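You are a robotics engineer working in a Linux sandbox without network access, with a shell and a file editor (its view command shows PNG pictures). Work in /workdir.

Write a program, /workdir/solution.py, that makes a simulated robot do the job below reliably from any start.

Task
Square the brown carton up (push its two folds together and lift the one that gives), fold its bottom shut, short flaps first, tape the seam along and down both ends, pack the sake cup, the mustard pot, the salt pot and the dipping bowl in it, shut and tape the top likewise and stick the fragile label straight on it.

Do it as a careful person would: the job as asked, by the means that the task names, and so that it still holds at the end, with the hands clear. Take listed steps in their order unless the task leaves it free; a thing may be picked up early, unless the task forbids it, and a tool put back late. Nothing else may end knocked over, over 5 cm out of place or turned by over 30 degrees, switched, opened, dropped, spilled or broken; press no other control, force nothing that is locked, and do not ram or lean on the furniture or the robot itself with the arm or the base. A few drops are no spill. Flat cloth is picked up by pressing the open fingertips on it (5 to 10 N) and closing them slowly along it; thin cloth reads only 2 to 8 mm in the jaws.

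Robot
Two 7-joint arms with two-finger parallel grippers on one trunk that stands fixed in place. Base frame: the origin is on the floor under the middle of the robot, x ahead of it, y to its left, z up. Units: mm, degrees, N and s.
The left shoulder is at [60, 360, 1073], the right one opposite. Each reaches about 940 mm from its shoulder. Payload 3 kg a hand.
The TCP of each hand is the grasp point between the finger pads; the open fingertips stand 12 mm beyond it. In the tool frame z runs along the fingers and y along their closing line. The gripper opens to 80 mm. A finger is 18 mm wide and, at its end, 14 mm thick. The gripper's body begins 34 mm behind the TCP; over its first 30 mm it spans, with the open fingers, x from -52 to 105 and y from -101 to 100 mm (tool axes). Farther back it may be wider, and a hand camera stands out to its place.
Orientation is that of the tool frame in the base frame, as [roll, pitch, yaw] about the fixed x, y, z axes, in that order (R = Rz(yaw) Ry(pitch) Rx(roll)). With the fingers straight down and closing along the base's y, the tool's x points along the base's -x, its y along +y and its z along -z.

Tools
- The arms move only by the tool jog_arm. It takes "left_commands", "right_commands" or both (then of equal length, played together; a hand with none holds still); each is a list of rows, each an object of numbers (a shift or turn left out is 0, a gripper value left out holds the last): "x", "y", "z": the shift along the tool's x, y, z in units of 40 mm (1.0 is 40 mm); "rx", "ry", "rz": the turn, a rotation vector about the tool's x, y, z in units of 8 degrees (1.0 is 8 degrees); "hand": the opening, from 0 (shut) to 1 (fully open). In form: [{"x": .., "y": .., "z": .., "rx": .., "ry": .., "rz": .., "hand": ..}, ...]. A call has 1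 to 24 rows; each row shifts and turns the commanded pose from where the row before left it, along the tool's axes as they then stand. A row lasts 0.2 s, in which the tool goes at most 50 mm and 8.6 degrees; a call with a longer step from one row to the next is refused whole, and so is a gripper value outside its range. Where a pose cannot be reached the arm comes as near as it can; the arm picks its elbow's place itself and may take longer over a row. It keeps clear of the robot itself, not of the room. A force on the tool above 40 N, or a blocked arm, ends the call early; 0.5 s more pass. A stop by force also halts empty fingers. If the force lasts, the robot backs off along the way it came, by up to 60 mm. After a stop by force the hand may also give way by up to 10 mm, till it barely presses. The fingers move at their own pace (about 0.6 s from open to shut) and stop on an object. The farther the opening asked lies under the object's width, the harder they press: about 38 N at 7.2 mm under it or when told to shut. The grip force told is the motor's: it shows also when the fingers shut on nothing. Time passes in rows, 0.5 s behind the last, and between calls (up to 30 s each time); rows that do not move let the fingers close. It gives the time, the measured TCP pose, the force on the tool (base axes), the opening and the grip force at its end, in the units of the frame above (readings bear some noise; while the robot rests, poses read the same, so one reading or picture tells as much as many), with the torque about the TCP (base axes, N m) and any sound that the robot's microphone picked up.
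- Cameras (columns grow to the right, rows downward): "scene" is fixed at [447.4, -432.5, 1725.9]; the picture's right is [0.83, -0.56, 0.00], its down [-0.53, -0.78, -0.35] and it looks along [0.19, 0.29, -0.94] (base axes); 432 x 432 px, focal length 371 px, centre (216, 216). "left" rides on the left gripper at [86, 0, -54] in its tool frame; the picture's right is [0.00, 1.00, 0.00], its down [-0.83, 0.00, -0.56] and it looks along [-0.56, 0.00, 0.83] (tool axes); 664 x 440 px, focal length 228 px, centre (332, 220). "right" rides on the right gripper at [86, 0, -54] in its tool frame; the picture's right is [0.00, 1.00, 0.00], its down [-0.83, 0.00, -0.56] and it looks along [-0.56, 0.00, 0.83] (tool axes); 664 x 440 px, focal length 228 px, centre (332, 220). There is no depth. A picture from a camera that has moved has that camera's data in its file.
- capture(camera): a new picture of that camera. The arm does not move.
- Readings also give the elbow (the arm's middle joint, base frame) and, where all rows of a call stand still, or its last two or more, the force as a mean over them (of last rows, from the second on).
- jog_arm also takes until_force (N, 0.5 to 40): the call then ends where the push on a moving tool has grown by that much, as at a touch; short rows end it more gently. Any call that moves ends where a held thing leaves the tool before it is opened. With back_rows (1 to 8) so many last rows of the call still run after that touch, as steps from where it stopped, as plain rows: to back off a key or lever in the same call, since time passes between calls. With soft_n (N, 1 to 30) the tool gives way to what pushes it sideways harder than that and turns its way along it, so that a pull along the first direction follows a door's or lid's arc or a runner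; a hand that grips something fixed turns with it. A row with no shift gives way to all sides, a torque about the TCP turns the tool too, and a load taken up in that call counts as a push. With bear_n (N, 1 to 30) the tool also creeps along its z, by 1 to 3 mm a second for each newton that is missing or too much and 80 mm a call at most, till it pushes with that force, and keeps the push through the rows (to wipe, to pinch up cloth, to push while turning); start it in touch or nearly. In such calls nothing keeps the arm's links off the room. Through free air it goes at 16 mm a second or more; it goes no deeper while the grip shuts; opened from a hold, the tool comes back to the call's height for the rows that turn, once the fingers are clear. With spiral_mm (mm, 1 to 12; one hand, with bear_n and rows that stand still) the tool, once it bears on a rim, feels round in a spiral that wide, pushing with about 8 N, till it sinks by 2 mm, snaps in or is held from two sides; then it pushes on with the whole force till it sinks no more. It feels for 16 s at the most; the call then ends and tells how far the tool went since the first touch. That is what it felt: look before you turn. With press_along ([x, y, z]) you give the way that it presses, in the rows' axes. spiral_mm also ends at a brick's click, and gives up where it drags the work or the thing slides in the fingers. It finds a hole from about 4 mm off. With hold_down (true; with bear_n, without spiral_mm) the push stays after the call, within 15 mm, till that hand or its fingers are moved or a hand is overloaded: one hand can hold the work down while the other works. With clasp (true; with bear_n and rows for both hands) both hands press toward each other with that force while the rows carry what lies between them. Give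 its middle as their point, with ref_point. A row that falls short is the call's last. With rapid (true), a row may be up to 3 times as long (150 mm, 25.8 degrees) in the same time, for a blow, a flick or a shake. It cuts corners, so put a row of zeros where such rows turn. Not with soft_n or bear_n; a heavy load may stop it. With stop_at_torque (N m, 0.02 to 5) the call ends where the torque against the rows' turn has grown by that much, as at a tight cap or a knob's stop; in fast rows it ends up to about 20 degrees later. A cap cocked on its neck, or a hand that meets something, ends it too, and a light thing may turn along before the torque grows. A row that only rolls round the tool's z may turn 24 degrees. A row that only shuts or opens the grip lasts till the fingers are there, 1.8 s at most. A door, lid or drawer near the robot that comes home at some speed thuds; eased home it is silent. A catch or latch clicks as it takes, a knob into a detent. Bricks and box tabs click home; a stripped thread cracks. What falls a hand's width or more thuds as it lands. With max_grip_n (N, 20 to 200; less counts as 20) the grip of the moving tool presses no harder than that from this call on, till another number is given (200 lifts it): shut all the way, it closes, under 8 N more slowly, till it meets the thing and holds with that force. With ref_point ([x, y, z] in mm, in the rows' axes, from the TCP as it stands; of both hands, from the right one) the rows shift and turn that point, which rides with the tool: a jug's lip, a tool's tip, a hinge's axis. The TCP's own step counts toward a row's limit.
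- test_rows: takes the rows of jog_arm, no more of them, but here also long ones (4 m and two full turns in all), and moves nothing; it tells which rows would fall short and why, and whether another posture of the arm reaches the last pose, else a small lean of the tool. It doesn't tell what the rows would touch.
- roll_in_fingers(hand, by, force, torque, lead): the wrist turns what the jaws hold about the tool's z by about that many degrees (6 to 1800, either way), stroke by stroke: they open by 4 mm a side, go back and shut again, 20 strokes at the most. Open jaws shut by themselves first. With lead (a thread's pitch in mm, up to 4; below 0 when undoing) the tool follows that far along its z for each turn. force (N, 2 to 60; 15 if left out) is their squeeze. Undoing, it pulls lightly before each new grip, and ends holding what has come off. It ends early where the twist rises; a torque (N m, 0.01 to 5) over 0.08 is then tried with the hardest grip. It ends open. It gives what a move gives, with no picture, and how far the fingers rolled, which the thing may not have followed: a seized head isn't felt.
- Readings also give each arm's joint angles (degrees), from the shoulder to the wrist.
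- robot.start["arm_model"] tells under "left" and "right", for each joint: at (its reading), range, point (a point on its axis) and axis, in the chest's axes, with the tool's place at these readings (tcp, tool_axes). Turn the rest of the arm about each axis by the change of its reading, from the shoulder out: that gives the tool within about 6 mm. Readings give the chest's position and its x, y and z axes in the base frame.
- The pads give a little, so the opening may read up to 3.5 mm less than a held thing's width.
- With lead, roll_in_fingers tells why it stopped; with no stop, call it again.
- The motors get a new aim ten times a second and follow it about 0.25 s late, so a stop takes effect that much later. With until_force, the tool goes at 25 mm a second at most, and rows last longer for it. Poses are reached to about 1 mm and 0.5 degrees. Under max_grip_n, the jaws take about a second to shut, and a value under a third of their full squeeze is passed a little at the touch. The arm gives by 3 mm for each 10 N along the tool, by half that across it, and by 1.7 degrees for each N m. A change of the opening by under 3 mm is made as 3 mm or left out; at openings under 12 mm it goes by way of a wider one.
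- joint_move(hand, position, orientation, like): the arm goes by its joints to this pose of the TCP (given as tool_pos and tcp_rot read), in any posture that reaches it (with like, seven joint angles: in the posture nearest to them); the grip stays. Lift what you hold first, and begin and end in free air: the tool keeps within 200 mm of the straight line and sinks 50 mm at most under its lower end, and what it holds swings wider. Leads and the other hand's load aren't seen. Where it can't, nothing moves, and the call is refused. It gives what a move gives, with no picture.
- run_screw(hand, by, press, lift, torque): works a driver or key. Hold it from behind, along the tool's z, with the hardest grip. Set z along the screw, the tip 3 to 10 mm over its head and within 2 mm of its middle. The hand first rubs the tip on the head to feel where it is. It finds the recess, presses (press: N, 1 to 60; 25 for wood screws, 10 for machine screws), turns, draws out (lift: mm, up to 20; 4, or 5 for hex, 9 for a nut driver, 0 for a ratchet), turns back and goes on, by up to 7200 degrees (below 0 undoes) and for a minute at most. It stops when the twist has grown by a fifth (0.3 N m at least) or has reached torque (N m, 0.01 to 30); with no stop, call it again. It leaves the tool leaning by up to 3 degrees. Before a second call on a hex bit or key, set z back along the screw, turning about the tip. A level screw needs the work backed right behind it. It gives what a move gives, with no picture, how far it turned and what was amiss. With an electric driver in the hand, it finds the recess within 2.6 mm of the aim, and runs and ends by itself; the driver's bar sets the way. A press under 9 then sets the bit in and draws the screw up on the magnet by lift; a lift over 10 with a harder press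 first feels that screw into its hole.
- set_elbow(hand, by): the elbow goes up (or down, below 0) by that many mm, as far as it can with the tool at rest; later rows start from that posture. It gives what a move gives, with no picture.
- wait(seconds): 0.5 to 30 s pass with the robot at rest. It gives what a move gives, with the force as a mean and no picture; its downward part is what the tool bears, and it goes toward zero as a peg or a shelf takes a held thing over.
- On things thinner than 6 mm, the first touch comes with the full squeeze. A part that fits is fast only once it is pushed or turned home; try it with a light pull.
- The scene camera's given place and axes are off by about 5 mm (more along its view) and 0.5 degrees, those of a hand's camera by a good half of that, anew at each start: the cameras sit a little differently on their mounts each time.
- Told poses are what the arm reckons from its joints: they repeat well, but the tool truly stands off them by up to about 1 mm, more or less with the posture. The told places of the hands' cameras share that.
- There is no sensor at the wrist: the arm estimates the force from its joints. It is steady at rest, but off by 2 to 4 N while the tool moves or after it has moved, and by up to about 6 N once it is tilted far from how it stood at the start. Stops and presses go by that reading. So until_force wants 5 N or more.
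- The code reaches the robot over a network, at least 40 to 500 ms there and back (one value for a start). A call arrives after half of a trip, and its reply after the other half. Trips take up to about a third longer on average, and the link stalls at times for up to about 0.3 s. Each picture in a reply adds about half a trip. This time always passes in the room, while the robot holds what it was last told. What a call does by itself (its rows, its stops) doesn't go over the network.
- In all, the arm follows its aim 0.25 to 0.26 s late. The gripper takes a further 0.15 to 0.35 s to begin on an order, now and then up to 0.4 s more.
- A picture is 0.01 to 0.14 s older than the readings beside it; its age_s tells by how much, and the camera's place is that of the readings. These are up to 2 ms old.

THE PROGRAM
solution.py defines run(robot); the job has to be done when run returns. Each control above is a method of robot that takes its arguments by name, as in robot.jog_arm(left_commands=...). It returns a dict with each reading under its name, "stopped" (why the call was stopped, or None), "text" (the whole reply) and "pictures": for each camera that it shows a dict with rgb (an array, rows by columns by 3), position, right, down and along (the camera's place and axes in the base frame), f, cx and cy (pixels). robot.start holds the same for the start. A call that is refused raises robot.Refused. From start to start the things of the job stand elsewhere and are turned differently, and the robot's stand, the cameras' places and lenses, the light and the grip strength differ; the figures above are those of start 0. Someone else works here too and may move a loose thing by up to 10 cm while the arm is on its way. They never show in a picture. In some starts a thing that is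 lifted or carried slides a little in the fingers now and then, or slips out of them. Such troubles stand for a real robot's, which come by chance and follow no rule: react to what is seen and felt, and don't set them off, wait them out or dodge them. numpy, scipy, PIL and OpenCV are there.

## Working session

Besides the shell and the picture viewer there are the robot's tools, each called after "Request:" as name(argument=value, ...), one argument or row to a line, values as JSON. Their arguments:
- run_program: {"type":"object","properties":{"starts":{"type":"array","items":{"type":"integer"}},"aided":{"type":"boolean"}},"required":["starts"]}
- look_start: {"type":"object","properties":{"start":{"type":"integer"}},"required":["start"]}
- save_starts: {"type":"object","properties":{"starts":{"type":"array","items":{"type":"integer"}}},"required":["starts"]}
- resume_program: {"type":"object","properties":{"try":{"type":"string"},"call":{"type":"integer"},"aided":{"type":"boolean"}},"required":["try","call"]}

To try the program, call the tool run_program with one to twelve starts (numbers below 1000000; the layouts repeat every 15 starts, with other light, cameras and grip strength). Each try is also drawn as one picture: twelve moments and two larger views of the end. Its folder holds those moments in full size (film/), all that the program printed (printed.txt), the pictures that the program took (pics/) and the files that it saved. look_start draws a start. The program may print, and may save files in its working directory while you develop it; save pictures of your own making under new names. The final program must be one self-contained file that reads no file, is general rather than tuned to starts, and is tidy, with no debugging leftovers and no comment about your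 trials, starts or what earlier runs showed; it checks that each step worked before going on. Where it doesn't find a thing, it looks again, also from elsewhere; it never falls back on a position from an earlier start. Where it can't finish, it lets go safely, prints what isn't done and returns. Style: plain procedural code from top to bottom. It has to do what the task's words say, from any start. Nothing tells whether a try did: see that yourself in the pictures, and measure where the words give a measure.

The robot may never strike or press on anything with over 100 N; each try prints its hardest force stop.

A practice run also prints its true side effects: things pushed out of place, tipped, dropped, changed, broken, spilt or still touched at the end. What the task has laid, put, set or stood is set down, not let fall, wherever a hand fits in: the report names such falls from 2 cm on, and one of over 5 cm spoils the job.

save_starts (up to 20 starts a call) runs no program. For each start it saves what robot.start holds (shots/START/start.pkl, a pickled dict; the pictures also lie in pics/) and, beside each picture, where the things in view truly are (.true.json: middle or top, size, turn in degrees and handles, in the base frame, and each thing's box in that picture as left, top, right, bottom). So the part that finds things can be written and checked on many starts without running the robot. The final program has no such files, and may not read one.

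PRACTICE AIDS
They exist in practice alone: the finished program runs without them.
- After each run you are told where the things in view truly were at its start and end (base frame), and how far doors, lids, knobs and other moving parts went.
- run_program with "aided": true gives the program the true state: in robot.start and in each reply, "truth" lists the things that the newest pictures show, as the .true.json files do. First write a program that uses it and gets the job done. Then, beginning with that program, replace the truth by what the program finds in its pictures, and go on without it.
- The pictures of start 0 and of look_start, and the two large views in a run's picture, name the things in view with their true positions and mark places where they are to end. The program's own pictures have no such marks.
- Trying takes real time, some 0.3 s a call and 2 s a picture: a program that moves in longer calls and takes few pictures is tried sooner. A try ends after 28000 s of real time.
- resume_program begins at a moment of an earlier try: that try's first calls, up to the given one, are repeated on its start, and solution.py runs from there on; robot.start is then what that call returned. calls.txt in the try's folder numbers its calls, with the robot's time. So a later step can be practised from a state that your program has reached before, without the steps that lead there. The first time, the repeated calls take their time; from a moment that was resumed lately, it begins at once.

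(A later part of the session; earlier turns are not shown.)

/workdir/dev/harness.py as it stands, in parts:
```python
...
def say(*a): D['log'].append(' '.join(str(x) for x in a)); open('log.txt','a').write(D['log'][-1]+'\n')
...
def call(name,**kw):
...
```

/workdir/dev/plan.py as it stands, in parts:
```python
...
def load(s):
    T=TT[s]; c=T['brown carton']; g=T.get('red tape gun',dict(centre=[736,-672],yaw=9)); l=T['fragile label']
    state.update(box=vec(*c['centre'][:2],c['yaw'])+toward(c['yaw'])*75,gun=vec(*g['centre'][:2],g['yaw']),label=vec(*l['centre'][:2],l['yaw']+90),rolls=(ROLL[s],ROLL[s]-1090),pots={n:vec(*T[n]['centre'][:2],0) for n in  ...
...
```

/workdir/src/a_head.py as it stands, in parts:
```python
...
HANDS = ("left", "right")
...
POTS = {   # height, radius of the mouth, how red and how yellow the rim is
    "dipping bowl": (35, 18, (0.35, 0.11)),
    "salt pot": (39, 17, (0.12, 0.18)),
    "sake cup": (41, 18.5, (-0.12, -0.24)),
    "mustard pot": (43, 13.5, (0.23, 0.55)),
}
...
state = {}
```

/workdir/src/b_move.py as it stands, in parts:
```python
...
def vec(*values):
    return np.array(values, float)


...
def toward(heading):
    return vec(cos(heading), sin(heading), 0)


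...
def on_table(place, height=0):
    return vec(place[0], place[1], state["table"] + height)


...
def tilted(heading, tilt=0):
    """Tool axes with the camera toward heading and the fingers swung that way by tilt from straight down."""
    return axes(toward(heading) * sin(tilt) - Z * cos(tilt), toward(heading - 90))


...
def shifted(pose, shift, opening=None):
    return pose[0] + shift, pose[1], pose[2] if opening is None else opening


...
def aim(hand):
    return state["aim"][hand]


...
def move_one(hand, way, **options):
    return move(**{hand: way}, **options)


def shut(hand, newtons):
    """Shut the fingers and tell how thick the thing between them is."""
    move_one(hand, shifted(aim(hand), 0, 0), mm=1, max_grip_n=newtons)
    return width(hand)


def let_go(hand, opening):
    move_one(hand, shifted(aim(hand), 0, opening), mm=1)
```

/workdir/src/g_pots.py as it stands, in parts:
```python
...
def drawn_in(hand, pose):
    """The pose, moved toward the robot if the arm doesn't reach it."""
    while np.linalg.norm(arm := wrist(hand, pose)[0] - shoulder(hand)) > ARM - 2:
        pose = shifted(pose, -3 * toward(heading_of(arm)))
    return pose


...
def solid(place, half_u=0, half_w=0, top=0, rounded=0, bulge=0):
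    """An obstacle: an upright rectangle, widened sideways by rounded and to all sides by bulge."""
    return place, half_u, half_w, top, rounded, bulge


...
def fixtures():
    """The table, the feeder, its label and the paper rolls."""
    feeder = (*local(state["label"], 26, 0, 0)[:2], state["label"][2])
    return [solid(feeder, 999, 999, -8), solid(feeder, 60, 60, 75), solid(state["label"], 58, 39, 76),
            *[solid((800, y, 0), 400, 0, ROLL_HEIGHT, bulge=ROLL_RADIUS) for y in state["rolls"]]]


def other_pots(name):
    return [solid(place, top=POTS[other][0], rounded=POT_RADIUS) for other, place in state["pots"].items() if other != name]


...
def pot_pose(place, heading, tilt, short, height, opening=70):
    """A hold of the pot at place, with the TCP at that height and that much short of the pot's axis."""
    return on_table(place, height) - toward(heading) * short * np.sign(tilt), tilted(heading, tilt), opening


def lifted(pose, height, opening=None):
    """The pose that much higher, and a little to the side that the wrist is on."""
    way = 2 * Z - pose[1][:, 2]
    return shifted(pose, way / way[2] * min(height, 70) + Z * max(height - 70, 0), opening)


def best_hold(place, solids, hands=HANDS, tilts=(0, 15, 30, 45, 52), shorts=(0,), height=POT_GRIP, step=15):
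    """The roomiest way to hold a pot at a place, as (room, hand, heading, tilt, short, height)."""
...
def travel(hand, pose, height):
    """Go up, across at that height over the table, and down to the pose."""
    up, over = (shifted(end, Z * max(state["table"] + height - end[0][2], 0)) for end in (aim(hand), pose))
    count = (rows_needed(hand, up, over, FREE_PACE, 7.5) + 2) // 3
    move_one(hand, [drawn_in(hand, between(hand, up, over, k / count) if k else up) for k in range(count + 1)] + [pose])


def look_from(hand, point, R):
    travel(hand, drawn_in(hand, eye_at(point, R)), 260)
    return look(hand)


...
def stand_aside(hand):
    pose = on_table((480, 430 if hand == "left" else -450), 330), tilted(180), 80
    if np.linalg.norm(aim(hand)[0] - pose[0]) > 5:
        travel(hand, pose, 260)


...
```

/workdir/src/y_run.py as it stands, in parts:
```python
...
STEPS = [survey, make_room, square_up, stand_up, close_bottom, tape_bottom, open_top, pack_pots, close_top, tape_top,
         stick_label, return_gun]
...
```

```bash
cd /workdir; ls runs/067_start26/pics | tail -12; ls runs/067_start5/pics | tail -12; cat dev/mont.py
```

```text
133_right.json
133_right.png
142_right.json
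142_right.png
144_right.json
144_right.png
145_left.json
145_left.png
147_right.json
147_right.png
148_scene.json
148_scene.png
280_left.json
280_left.png
282_left.json
282_left.png
285_left.json
285_left.png
286_left.json
286_left.png
287_right.json
287_right.png
288_scene.json
288_scene.png
#!/usr/bin/env python3
"""mont.py out cols scale files... ; file may be name:x0,y0,x1,y1 ; suffix @r rotates 180"""
import sys
from PIL import Image, ImageDraw
out,cols,sc=sys.argv[1],int(sys.argv[2]),float(sys.argv[3])
ims=[]
for f in sys.argv[4:]:
    r=f.endswith('@r'); f=f[:-2] if r else f
    n,_,c=f.partition(':'); im=Image.open(n).convert('RGB')
    if c: im=im.crop(tuple(map(int,c.split(','))))
    im=im.resize((int(im.width*sc),int(im.height*sc)),Image.BICUBIC)
    if r: im=im.rotate(180)
    ImageDraw.Draw(im).text((3,3),n.split('/')[-1],fill=(255,255,0),stroke_width=1,stroke_fill=(0,0,0)); ims.append(im)
w=max(i.width for i in ims);h=max(i.height for i in ims)
W=Image.new('RGB',(w*min(cols,len(ims)),h*((len(ims)+cols-1)//cols)))
for k,i in enumerate(ims): W.paste(i,((k%cols)*w,(k//cols)*h))
W.save('/workdir/v/'+out+'.png'); print(W.size)
```

```bash
cd /workdir; P=runs/067_start26/pics; Q=runs/067_start5/pics; python3 dev/mont.py a 3 0.9 $P/142_right.png $P/144_right.png $P/148_scene.png $Q/280_left.png $Q/282_left.png $Q/285_left.png
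```

```text
(1791, 792)
```

View /workdir/v/a.png

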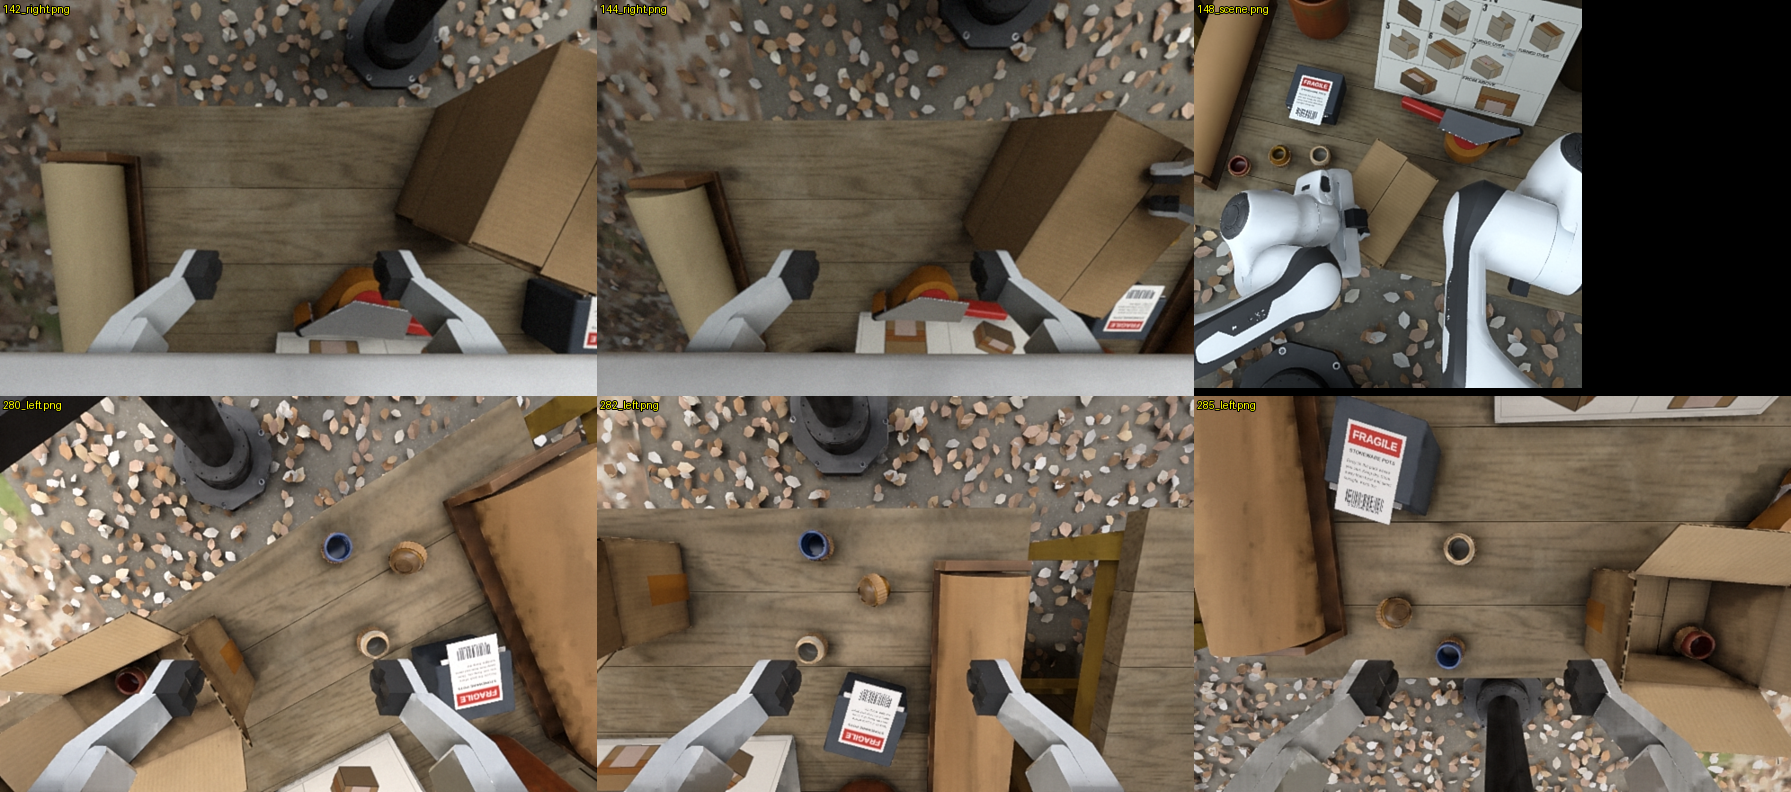

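View /workdir/runs/067_start26/film.png

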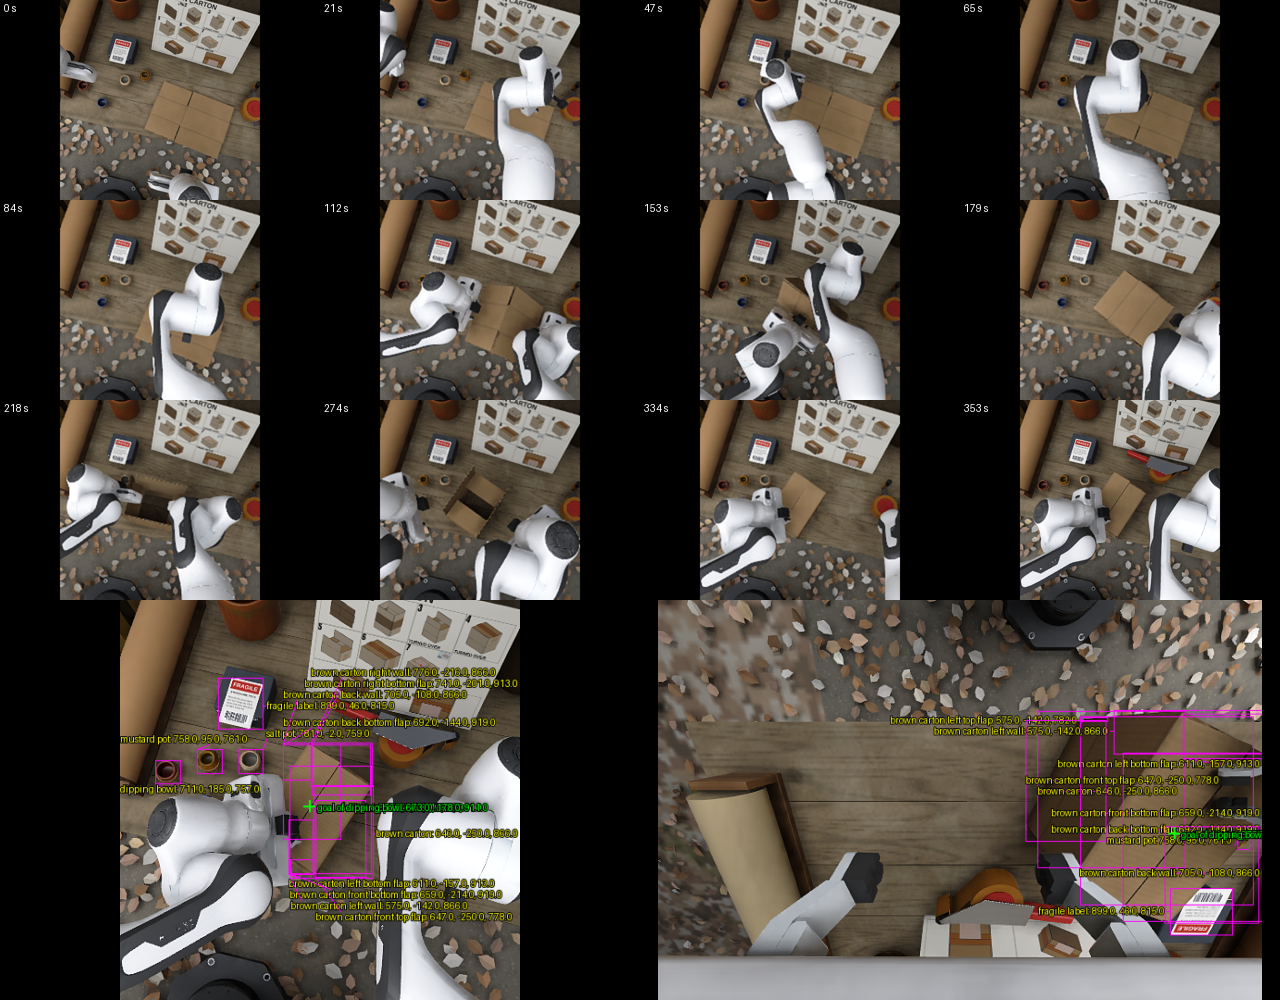

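```bash
cd /workdir; grep -H "left the tool" runs/0[4-6]*/log.txt | sed -e 's/runs\///; s/\/log.txt//; s/: the held thing left the tool//; s/; the commanded pose is now the measured one//' | sed -E 's/ [a-z]{2}=-?[0-9]+//g; s/ C\[[^ ]*//' | cut -c1-170; ls -d runs/06[0-7]* | wc -l
```

```text
046_start13:184 pick_pot:14 R[0,-2,1]w50 stopped in row 5 (right hand) must[643,33,761]
053_start1:116 tape_seam:12 R[1,0,0]w0 stopped in row 7 (right hand) gun[838,-599,769]/-14
055_start1:120 trial:6 R[1,-1,1]w0 stopped in row 1 (right hand)
056_start1:21 shift_pot:10 R[0,-2,-1]w35 stopped in row 15 (right hand) bowl[827,67,757]t1
061_start10:41 pick_pot:14 L[-1,1,1]w19 stopped in row 3 (left hand) salt[767,194,759]
061_start10:56 pick_pot:14 L[-2,-1,-1]w18 stopped in row 3 (left hand) salt[766,196,759]
061_start10:71 pick_pot:14 L[-3,0,-2]w21 stopped in row 2 (left hand)
061_start10:86 pick_pot:14 L[-1,0,0]w19 stopped in row 3 (left hand) salt[768,199,759]
061_start10:101 pick_pot:14 L[-2,0,0]w23 stopped in row 3 (left hand) salt[769,200,759]
061_start10:116 pick_pot:14 L[-1,1,0]w35 stopped in row 3 (left hand) salt[769,201,759]
062_start10:20 pick_pot:14 L[0,0,1]w42 stopped in row 5 (left hand) must[781,20,761]
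062_start10:56 pick_pot:14 L[-2,0,0]w36 stopped in row 3 (left hand) salt[769,194,759]
062_start10:71 pick_pot:14 L[-1,-1,0]w31 stopped in row 3 (left hand) salt[770,194,759]
062_start10:86 pick_pot:14 L[-1,0,-1]w32 stopped in row 3 (left hand) salt[771,195,759]
062_start10:101 pick_pot:14 L[-2,0,0]w35 stopped in row 3 (left hand) salt[773,196,759]
062_start10:116 pick_pot:14 L[-2,0,1]w17 stopped in row 3 (left hand) salt[774,197,759]
062_start10:131 pick_pot:14 L[-2,0,0]w21 stopped in row 3 (left hand)
062_start10:146 pick_pot:14 L[-1,0,0]w28 stopped in row 3 (left hand) salt[773,198,759]
062_start10:161 pick_pot:14 L[-2,-1,1]w21 stopped in row 3 (left hand) salt[774,199,759]
062_start10:176 pick_pot:14 L[-2,1,0]w30 stopped in row 3 (left hand) salt[777,201,759]
062_start10:194 pick_pot:14 L[-3,0,0]w48 stopped in row 6 (left hand) bowl[720,196,758]t178
063_start8:102 tape_seam:11 R[0,-1,-1]w0 heard: thud stopped in row 7 (right hand)
065_start21:385 peel_label:11 L[1,0,-1]w0 stopped in row 8 (left hand) labe[892,154,815]/-107
065_start28:90 take_gun:11 R[0,0,0]w0 stopped in row 10 (right hand) gun[800,-485,769]/1
065_start29:255 pick_pot:15 L[0,-2,-1]w44 stopped in row 5 (left hand) salt[750,160,759]
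066_start26:231 pick_pot:15 L[2,-1,0]w0 stopped in row 6 (left hand) bowl[716,168,757]
066_start26:324 pick_pot:15 R[0,1,1]w39 stopped in row 6 (right hand) cup[673,77,766]t52
066_start26:389 take_gun:11 R[0,1,0]w0 stopped in row 8 (right hand) gun[759,-628,769]/43
066_start28:307 take_gun:11 R[-4,-1,0]w0 stopped in row 9 (right hand) gun[825,-494,769]/12
067_start26:110 lay_strip:4 R[-2,2,1]w0 heard: thud stopped in row 17 (right hand)
067_start5:232 pick_pot:15 R[0,0,-2]w46 stopped in row 6 (right hand) must[688,226,768]t131
47
```

```bash
cd /workdir; grep -H "SLID" runs/06[3-7]*/log.txt | sed -e 's/runs\///; s/\/log.txt//' | sed -E 's/ [a-z]{2}=-?[0-9]+//g; s/ C\[[^ ]*//' | cut -c1-130 | head -40; python3 - <<'E'
import json,glob
for f in ['runs/067_start5/pics/282_left.true.json']:
    try: print(json.load(open(f)))
    except Exception as e: print(e)
import pickle
D=pickle.load(open('runs/067_start5/dev.pkl','rb'))
for n in ('mustard pot','salt pot','sake cup','dipping bowl','red tape gun'): print(D['T'][n])
E
```

```text
063_start10:135 tape_seam:11 R[1,0,-7]w22  SLID red tape gun [ 1.7 -0.9  1.4] stop gun[781,-429,1091]/-46t78
065_start15:389 peel_label:11 L[-1,1,1]w0  SLID fragile label [  0.4 -30.5  10.3] stop labe[777,94,854]/-88t45
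065_start15:390 peel_label:12 L[-1,2,-1]w0  SLID fragile label [-0.3 -5.8 -0.6] stop labe[753,92,940]/-88t52
065_start15:393 lay_label:9 L[-1,2,2]w0  SLID fragile label [-0.3 29.5 -6.1] stop bowl[734,-238,765] labe[695,-149,859]/-111t5 mus
065_start24:101 lay_strip:4 R[0,1,-3]w22  SLID red tape gun [ 1.9  1.1 11.5] stop gun[793,-410,1090]/-2t95
065_start25:231 set_in:7 R[-1,2,0]w54  SLID dipping bowl [ 0.4 -2.6  0.4] stop bowl[678,-198,968]t14
065_start25:390 peel_label:11 L[0,-2,1]w0  SLID fragile label [ -0.  -30.3   8.1] stop labe[838,92,857]/-98t48
065_start25:391 peel_label:12 L[1,-3,2]w0  SLID fragile label [-0.5 -2.3  0.1] stop labe[817,94,945]/-98t53
065_start25:394 lay_label:9 L[1,-3,2]w0  SLID fragile label [-0.6 28.5 -4.8] stop labe[688,-146,862]/-110t16
065_start26:116 lay_strip:4 R[0,4,-3]w22  SLID red tape gun [ 3.   0.4 13.1] stop gun[785,-421,1092]/-2t95
065_start26:128 begin_strip:9 R[6,4,-2]w23  SLID red tape gun [ 0.1  2.7 -0.4] stop gun[692,-178,1084]/21t108
065_start26:129 begin_strip:12 R[0,2,-3]w22  SLID red tape gun [-3.7 -3.  -4. ] stop gun[711,-190,1109]/41t100
065_start27:383 peel_label:11 L[1,1,-2]w0  SLID fragile label [ 4.  30.8  8.9] stop labe[822,352,856]/-120t48
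065_start27:388 lay_label:9 L[-1,0,0]w0  SLID fragile label [ -0.8 -24.7  -2.2] stop labe[694,-147,867]/-110t20
065_start28:107 take_gun:11 R[-1,1,-5]w22  SLID red tape gun [1.5 0.4 9. ] stop gun[821,-464,910]/1t14
065_start28:118 begin_strip:9 R[3,0,2]w23  SLID red tape gun [0.5 2.2 0.1] stop gun[688,-179,1080]/19t104
065_start28:119 begin_strip:12 R[-2,3,-4]w22  SLID red tape gun [-2.6 -2.4 -2.7] stop gun[709,-188,1106]/44t100
065_start28:138 begin_strip:9 R[-1,1,4]w26  SLID red tape gun [0.5 4.8 0.1] stop gun[690,-181,1080]/3t99
065_start28:139 begin_strip:12 R[-2,1,-5]w22  SLID red tape gun [-2.3 -7.5  0.1] stop gun[708,-188,1104]/44t100
065_start29:156 lay_strip:9 R[-2,0,-3]w22  SLID red tape gun [ 2.7 -0.6 13. ] stop gun[847,-601,905]/-16t19
065_start29:157 lay_gun:1 R[0,1,-1]w22  SLID red tape gun [-3.   0.  -8.7] stop gun[850,-603,776]/-16t3
065_start29:372 end_strip:8 R[-4,2,-5]w22 heard: snap SLID red tape gun [-1.5 -1.1 -4.4] stop gun[518,-127,933]/-15t92
065_start29:374 lay_strip:9 R[-1,1,-5]w22  SLID red tape gun [-0.5  0.9  4.7] stop gun[808,-537,1007]/-40t38
065_start29:376 lay_gun:1 R[-3,2,-4]w22  SLID red tape gun [ 0.   0.4 -3. ] stop gun[853,-603,782]/-16t5
065_start29:377 lay_gun:2 R[-1,0,0]w22  SLID red tape gun [-0.3 -0.1 -2.5] stop gun[853,-604,769]/-16
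065_start29:396 peel_label:11 L[0,-2,0]w0  SLID fragile label [ -3.1 -34.9  20.1] stop labe[834,110,856]/-108t47
065_start29:400 lay_label:9 L[0,-2,0]w0  SLID fragile label [ 0.7 28.2 -4.2] stop labe[695,-145,864]/-109t18
065_start8:371 peel_label:11 L[0,-2,0]w0  SLID fragile label [  0.4 -35.7  21.2] stop labe[850,81,857]/-82t49
065_start8:375 lay_label:9 L[0,-2,2]w0  SLID fragile label [-0.6 27.2 -4.9] stop bowl[732,-244,765] labe[691,-145,863]/-111t15 cup
066_start19:34 shift_pot:7 L[3,0,-1]w53  SLID mustard pot [-1.5 -0.1  3.2] stop must[723,219,818]
066_start21:399 peel_label:11 L[-2,1,-3]w0  SLID fragile label [ 0.8 31.2 10.4] stop labe[847,167,854]/-107t45
066_start21:400 peel_label:12 L[-2,0,-2]w0  SLID fragile label [-0.5  5.8 -0.9] stop labe[823,173,940]/-107t51
066_start21:403 lay_label:9 L[0,0,0]w0  SLID fragile label [  0.9 -31.3  -6.4] stop labe[697,-150,859]/-110t4 must[591,-184,769] c
066_start22:396 peel_label:11 L[0,1,0]w0  SLID fragile label [ -3.8 -35.5  21.8] stop labe[803,62,857]/-95t48
066_start22:400 lay_label:9 L[-1,1,1]w0  SLID fragile label [-0.  25.9 -3.4] stop bowl[735,-240,765] labe[690,-145,864]/-110t19
066_start24:380 peel_label:11 L[0,-2,0]w0  SLID fragile label [ -0.7 -30.1  10.8] stop labe[836,132,854]/-81t45
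066_start24:381 peel_label:12 L[-1,-2,-1]w0  SLID fragile label [ 0.2 -6.  -1.2] stop labe[811,128,940]/-81t52
066_start24:384 lay_label:9 L[1,-2,0]w0  SLID fragile label [ 0.4 31.3 -6.5] stop labe[698,-150,859]/-111t4
066_start26:256 pick_pot:15 L[2,1,-1]w53  SLID dipping bowl [-0.2  0.2  3.7] stop bowl[686,156,813]t1
066_start26:343 set_in:8 R[-2,0,1]w49  SLID sake cup [-1.6 -0.6  3.6] stop cup[652,-258,806]
[Errno 2] No such file or directory: 'runs/067_start5/pics/282_left.true.json'
{'name': 'mustard pot', 'centre': [690.0, 224.0, 768.0], 'size': [55.0, 55.0, 43.0], 'yaw': -91.0, 'tilt': 126, 'foot_top_z': [729.0, 807.0]}
{'name': 'salt pot', 'centre': [798.0, 109.0, 759.0], 'size': [55.0, 55.0, 39.0], 'yaw': -28.0, 'tilt': 0, 'foot_top_z': [740.0, 779.0]}
{'name': 'sake cup', 'centre': [616.0, 131.0, 760.0], 'size': [51.0, 51.0, 41.0], 'yaw': -111.0, 'tilt': 0, 'foot_top_z': [740.0, 781.0]}
{'name': 'dipping bowl', 'centre': [635.0, -301.0, 765.0], 'size': [55.0, 55.0, 35.0], 'yaw': 103.0, 'tilt': 0, 'foot_top_z': [747.0, 782.0]}
{'name': 'red tape gun', 'centre': [770.0, -444.0, 769.0], 'size': [307.0, 125.0, 58.0], 'yaw': 19.0, 'tilt': 0, 'foot_top_z': [740.0, 798.0], 'handles': [[688.0, -491.0, 769.0]]}
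```

```bash
cd /workdir; P=runs/067_start26/pics; Q=runs/067_start5/pics; ls runs/063_start8/pics | tail -3; ls runs/062_start10/pics | tail -12 | grep png; python3 dev/mont.py a 3 4 $Q/280_left.png:350,130,490,300 $Q/282_left.png:210,140,350,310 $Q/285_left.png:190,140,330,310 $P/148_scene.png:220,80,380,200 $P/144_right.png:300,270,460,390 $(ls runs/063_start8/pics/*scene.png | tail -1):250,80,432,250; cat dev/ob.py | head -40; cat dev/off.py | head -40
```

```text
132_right.png
133_scene.json
133_scene.png
237_left.png
239_left.png
242_left.png
243_left.png
244_right.png
245_scene.png
(2184, 1360)
# ob.py run picL picR base short long [x y yaw]: overlay of find_box
from off import *
def setup(run,stage=None):
    d=glob.glob(f'/workdir/runs/{run}*')[0]; f=sorted(glob.glob(d+'/at_*.pkl'),key=lambda p:pickle.load(open(p,'rb'))['n'])[-1] if stage is None else f'{d}/at_{stage}.pkl'
    state.update(pickle.load(open(f,'rb'))); return d
def overlay(v,rows,place,s=2,col=(0,255,255)):
    im=cv2.resize(v['rgb'],None,fx=s,fy=s,interpolation=cv2.INTER_CUBIC)
    P=project(v,np.array([local(place,*r[:3]) for r in rows]))
    for p in P: cv2.circle(im,tuple(np.round((p+.5)*s-.5).astype(int)),1,col,-1)
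    c=((P.min(0)+P.max(0))/2*s).astype(int); x0=np.clip(c[0]-300,0,im.shape[1]-600); y0=np.clip(c[1]-280,0,im.shape[0]-560)
    return im[y0:y0+560,x0:x0+600]
if __name__=='__main__':
    a=sys.argv; d=setup(a[1]); views=[loadview(glob.glob(f'{d}/pics/{n}_*.png')[0]) for n in a[2:4]]; shape=list(map(float,a[4:7]))
    g=vec(*a[7:10]) if len(a)>7 else state['box']
    place,score=find_box(views,g,(16,16,7),shape)[:2]; print(place,score)
    F=box_faces(*shape); walls,flaps=list(F[:4]),list(F[4:])
    rows=np.vstack([outline([c + b, c, c + a], 10, ANY, False) for c, a, b in walls]+[outline([c, c + b, c + a + b, c + a], 10, ANY, False) for c, a, b in flaps])
    save(np.hstack([overlay(v,unhidden(rows,v,place,walls+flaps),place) for v in views]))
import sys,glob,json,pickle,re,os
from PIL import Image
G=globals()
for f in sorted(glob.glob('/workdir/src/[a-y]_*.py')): exec(compile(open(f).read(),f,'exec'),G)
state.update(table=740,mount={})
np.set_printoptions(precision=2,suppress=True,linewidth=170)
def loadpic(p):
    d=json.load(open(p[:-4]+'.json')); d['rgb']=np.array(Image.open(p).convert('RGB')); return d
def loadview(p,w=80):
    d=loadpic(p); h='left' if 'left' in p else 'right'
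    C=np.column_stack([d['right'],d['down'],d['along']]); M=np.column_stack([[0,1,0],[-.8267,0,-.5626],[-.5626,0,.8267]]); R=C@M.T
    state['reading']={h+'_tool_pos':d['position']-R@vec(86.5,0,-54.5),h+'_tcp_rot':Rotation.from_matrix(R).as_euler('xyz',degrees=True),h+'_width':w}
    return make_view(h,d)
def save(im,n='a'): Image.fromarray(im).save(f'/workdir/v/{n}.png')
import vis
def CV(v): return dict(v,position=v['eye'],right=v['axes'][:,0],down=v['axes'][:,1],along=v['axes'][:,2])
def layouts(): return pickle.load(open('/workdir/dev/lay.pkl','rb'))
```

View /workdir/v/a.png

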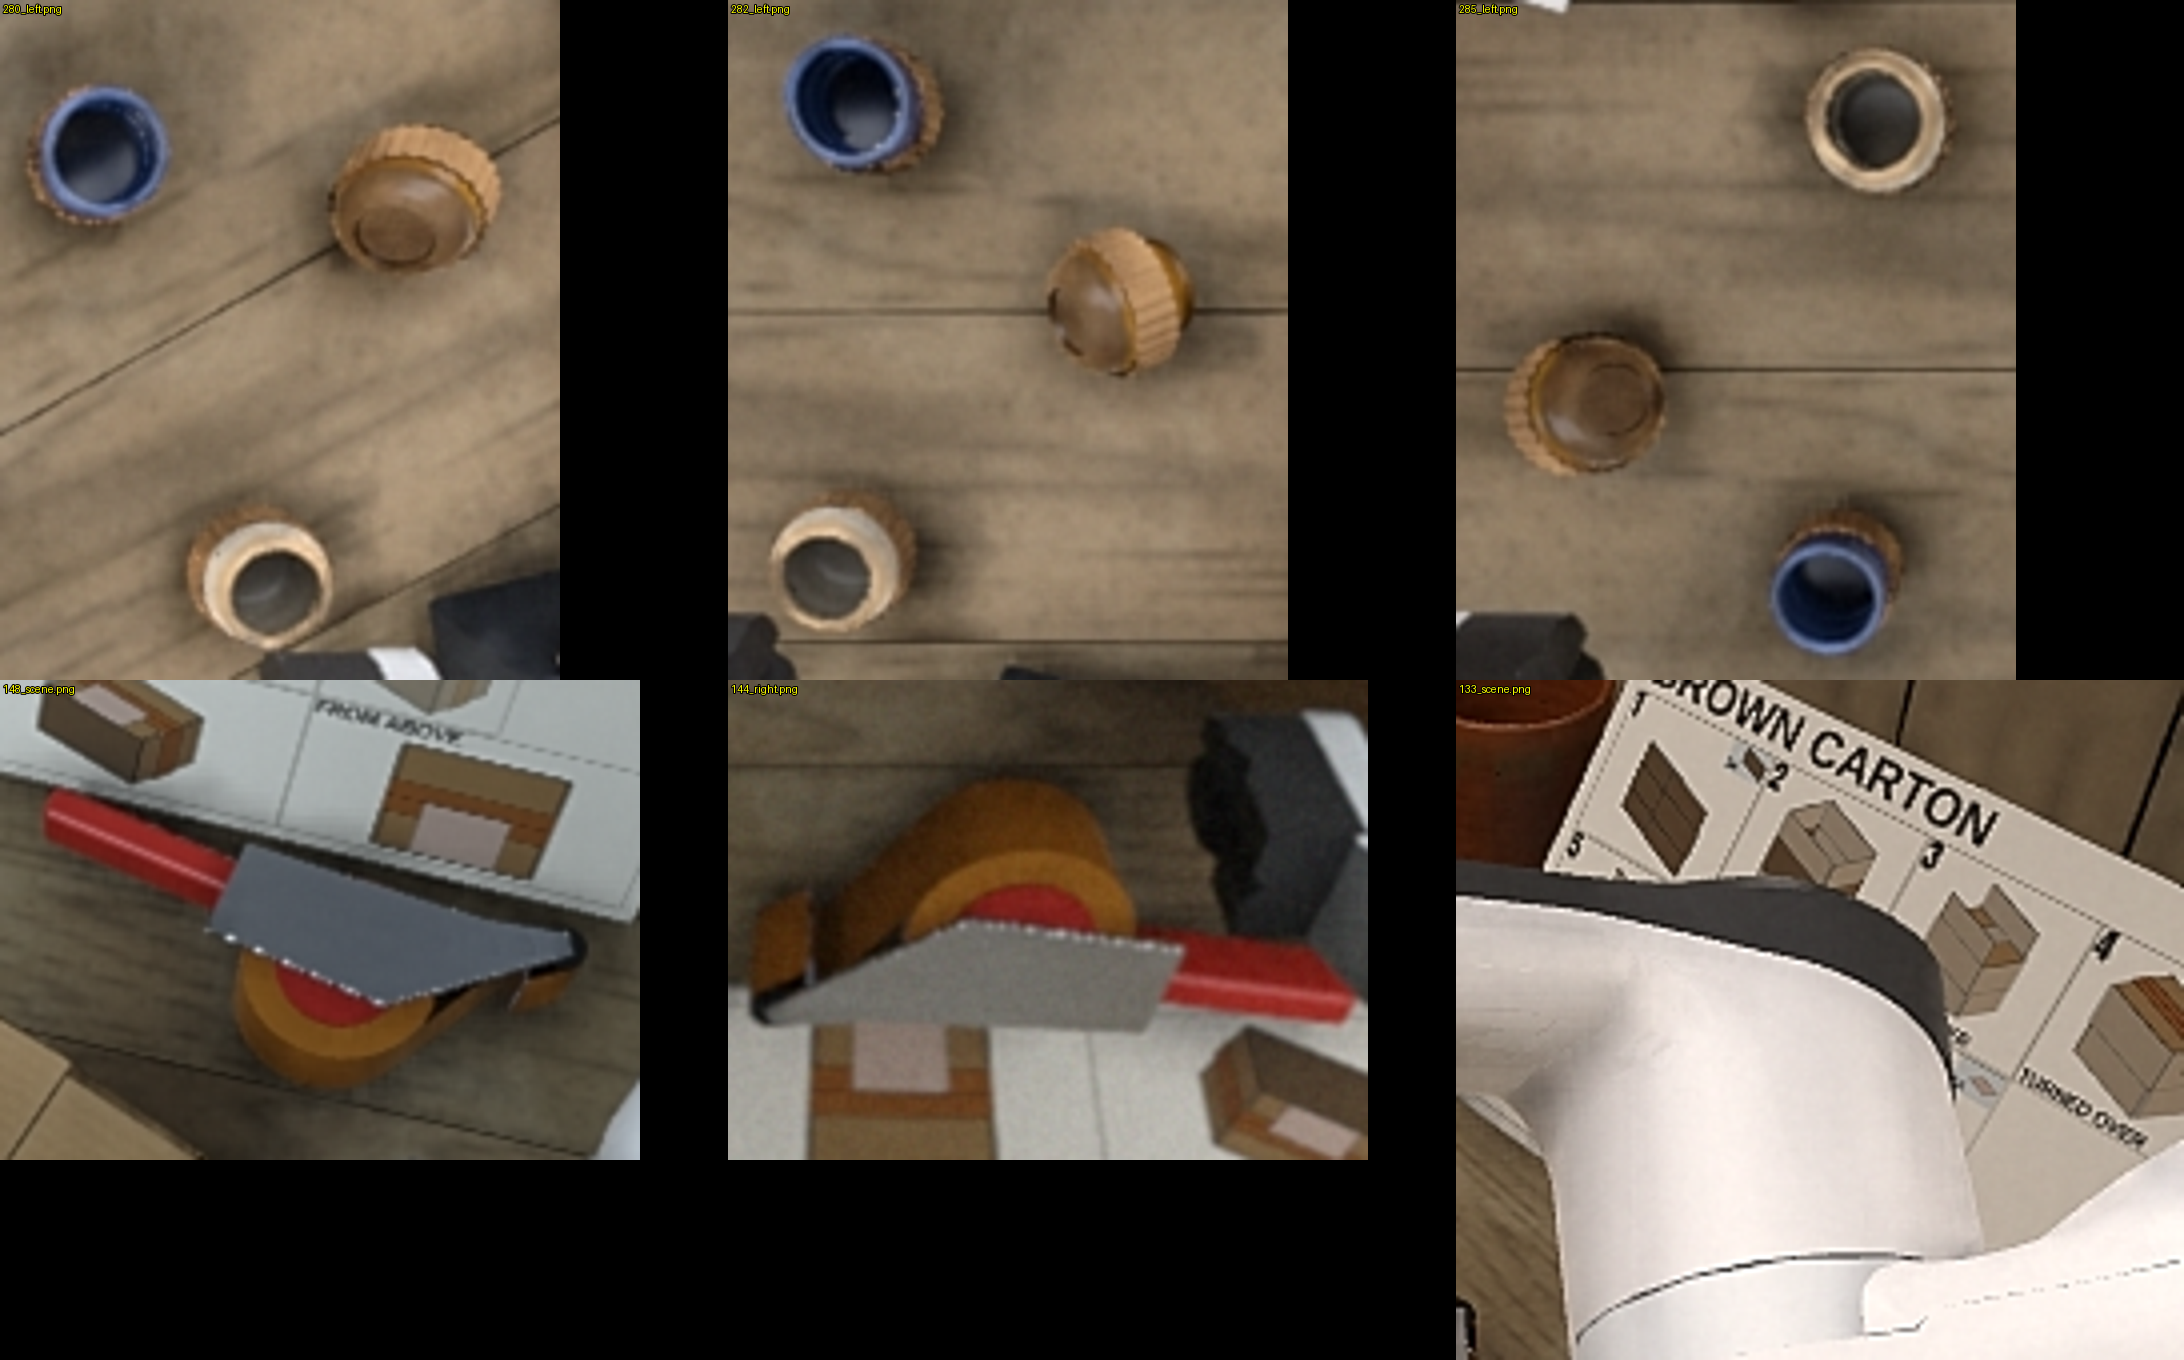

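```bash
cd /workdir; cat > dev/tip.py <<'E'


def true_pot(name):
    return vec(*D['T'][name]['centre'][:2], 0)


def tip_one(name, extra=0):
    state["pots"][name] = place = true_pot(name)
    solids = fixtures() + other_pots(name) + [solid(state["box"], 181, 127, 14)]
    for tilts in ((-25,), (-10,), (0,), (20,)):
        room, hand, *grip = best_hold(place, solids, tilts=tilts, height=28)
        if room > 3: break
    else: return False
    for H in (66, 80, 95):
        room, _, *put = best_hold(place, solids, (hand,), (100 + extra,), height=H + extra * 2)
        if room > 2: break
    else: return False
    stand_aside(HANDS[hand == "left"])
    pose = pot_pose(place, *grip)
    travel(hand, lifted(pose, 50, 76), 240)
    move_one(hand, pose, mm=8, until_force=12)
    shut(hand, 25)
    with suppress(Slip):
        move_one(hand, lifted(aim(hand), 60), mm=12)
        travel(hand, shifted(pot_pose(place, *put, None), Z * 60), 240)
        move_one(hand, pot_pose(place, *put, None), mm=10)
    let_go(hand, 80)
    move_one(hand, shifted(aim(hand), Z * 120))
    travel(hand, drawn_in(hand, (aim(hand)[0], tilted(180), 80)), 240)
    return True


def tip_data():
    for rnd in range(2):
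        for name in POTS:
            try:
                say('tip', name, tip_one(name, 12 * rnd))
            except RuntimeError as e:
                say('tipfail', name, e)
                for hand in HANDS: let_go(hand, 80)
            for hand in HANDS: stand_aside(hand)
            call("capture", camera="scene")
        say('wide')
        for x, y, heading in ((600, 60, 150), (640, state["rolls"][0] - 130, 180), (780, 60, 0)):
            D['views'].append(('wide', rnd, look_from("left", on_table((x, y), 380), tilted(heading, 25))))
        D['views'].append(('truth', rnd, {n: dict(D['T'][n]) for n in POTS}))
        for name in POTS:
            if D['T'][name]['tilt'] > 20 and D['T'][name]['centre'][2] > 740:
                for way in (60, 180, 290):
                    D['views'].append((name, rnd, look_from("left", on_table(true_pot(name), 270) + toward(way) * 110, tilted(way, 5))))


STEPS.insert(1, tip_data)
E
dev/build add=tip.py last=tip_data
```

```text
built 1601
```

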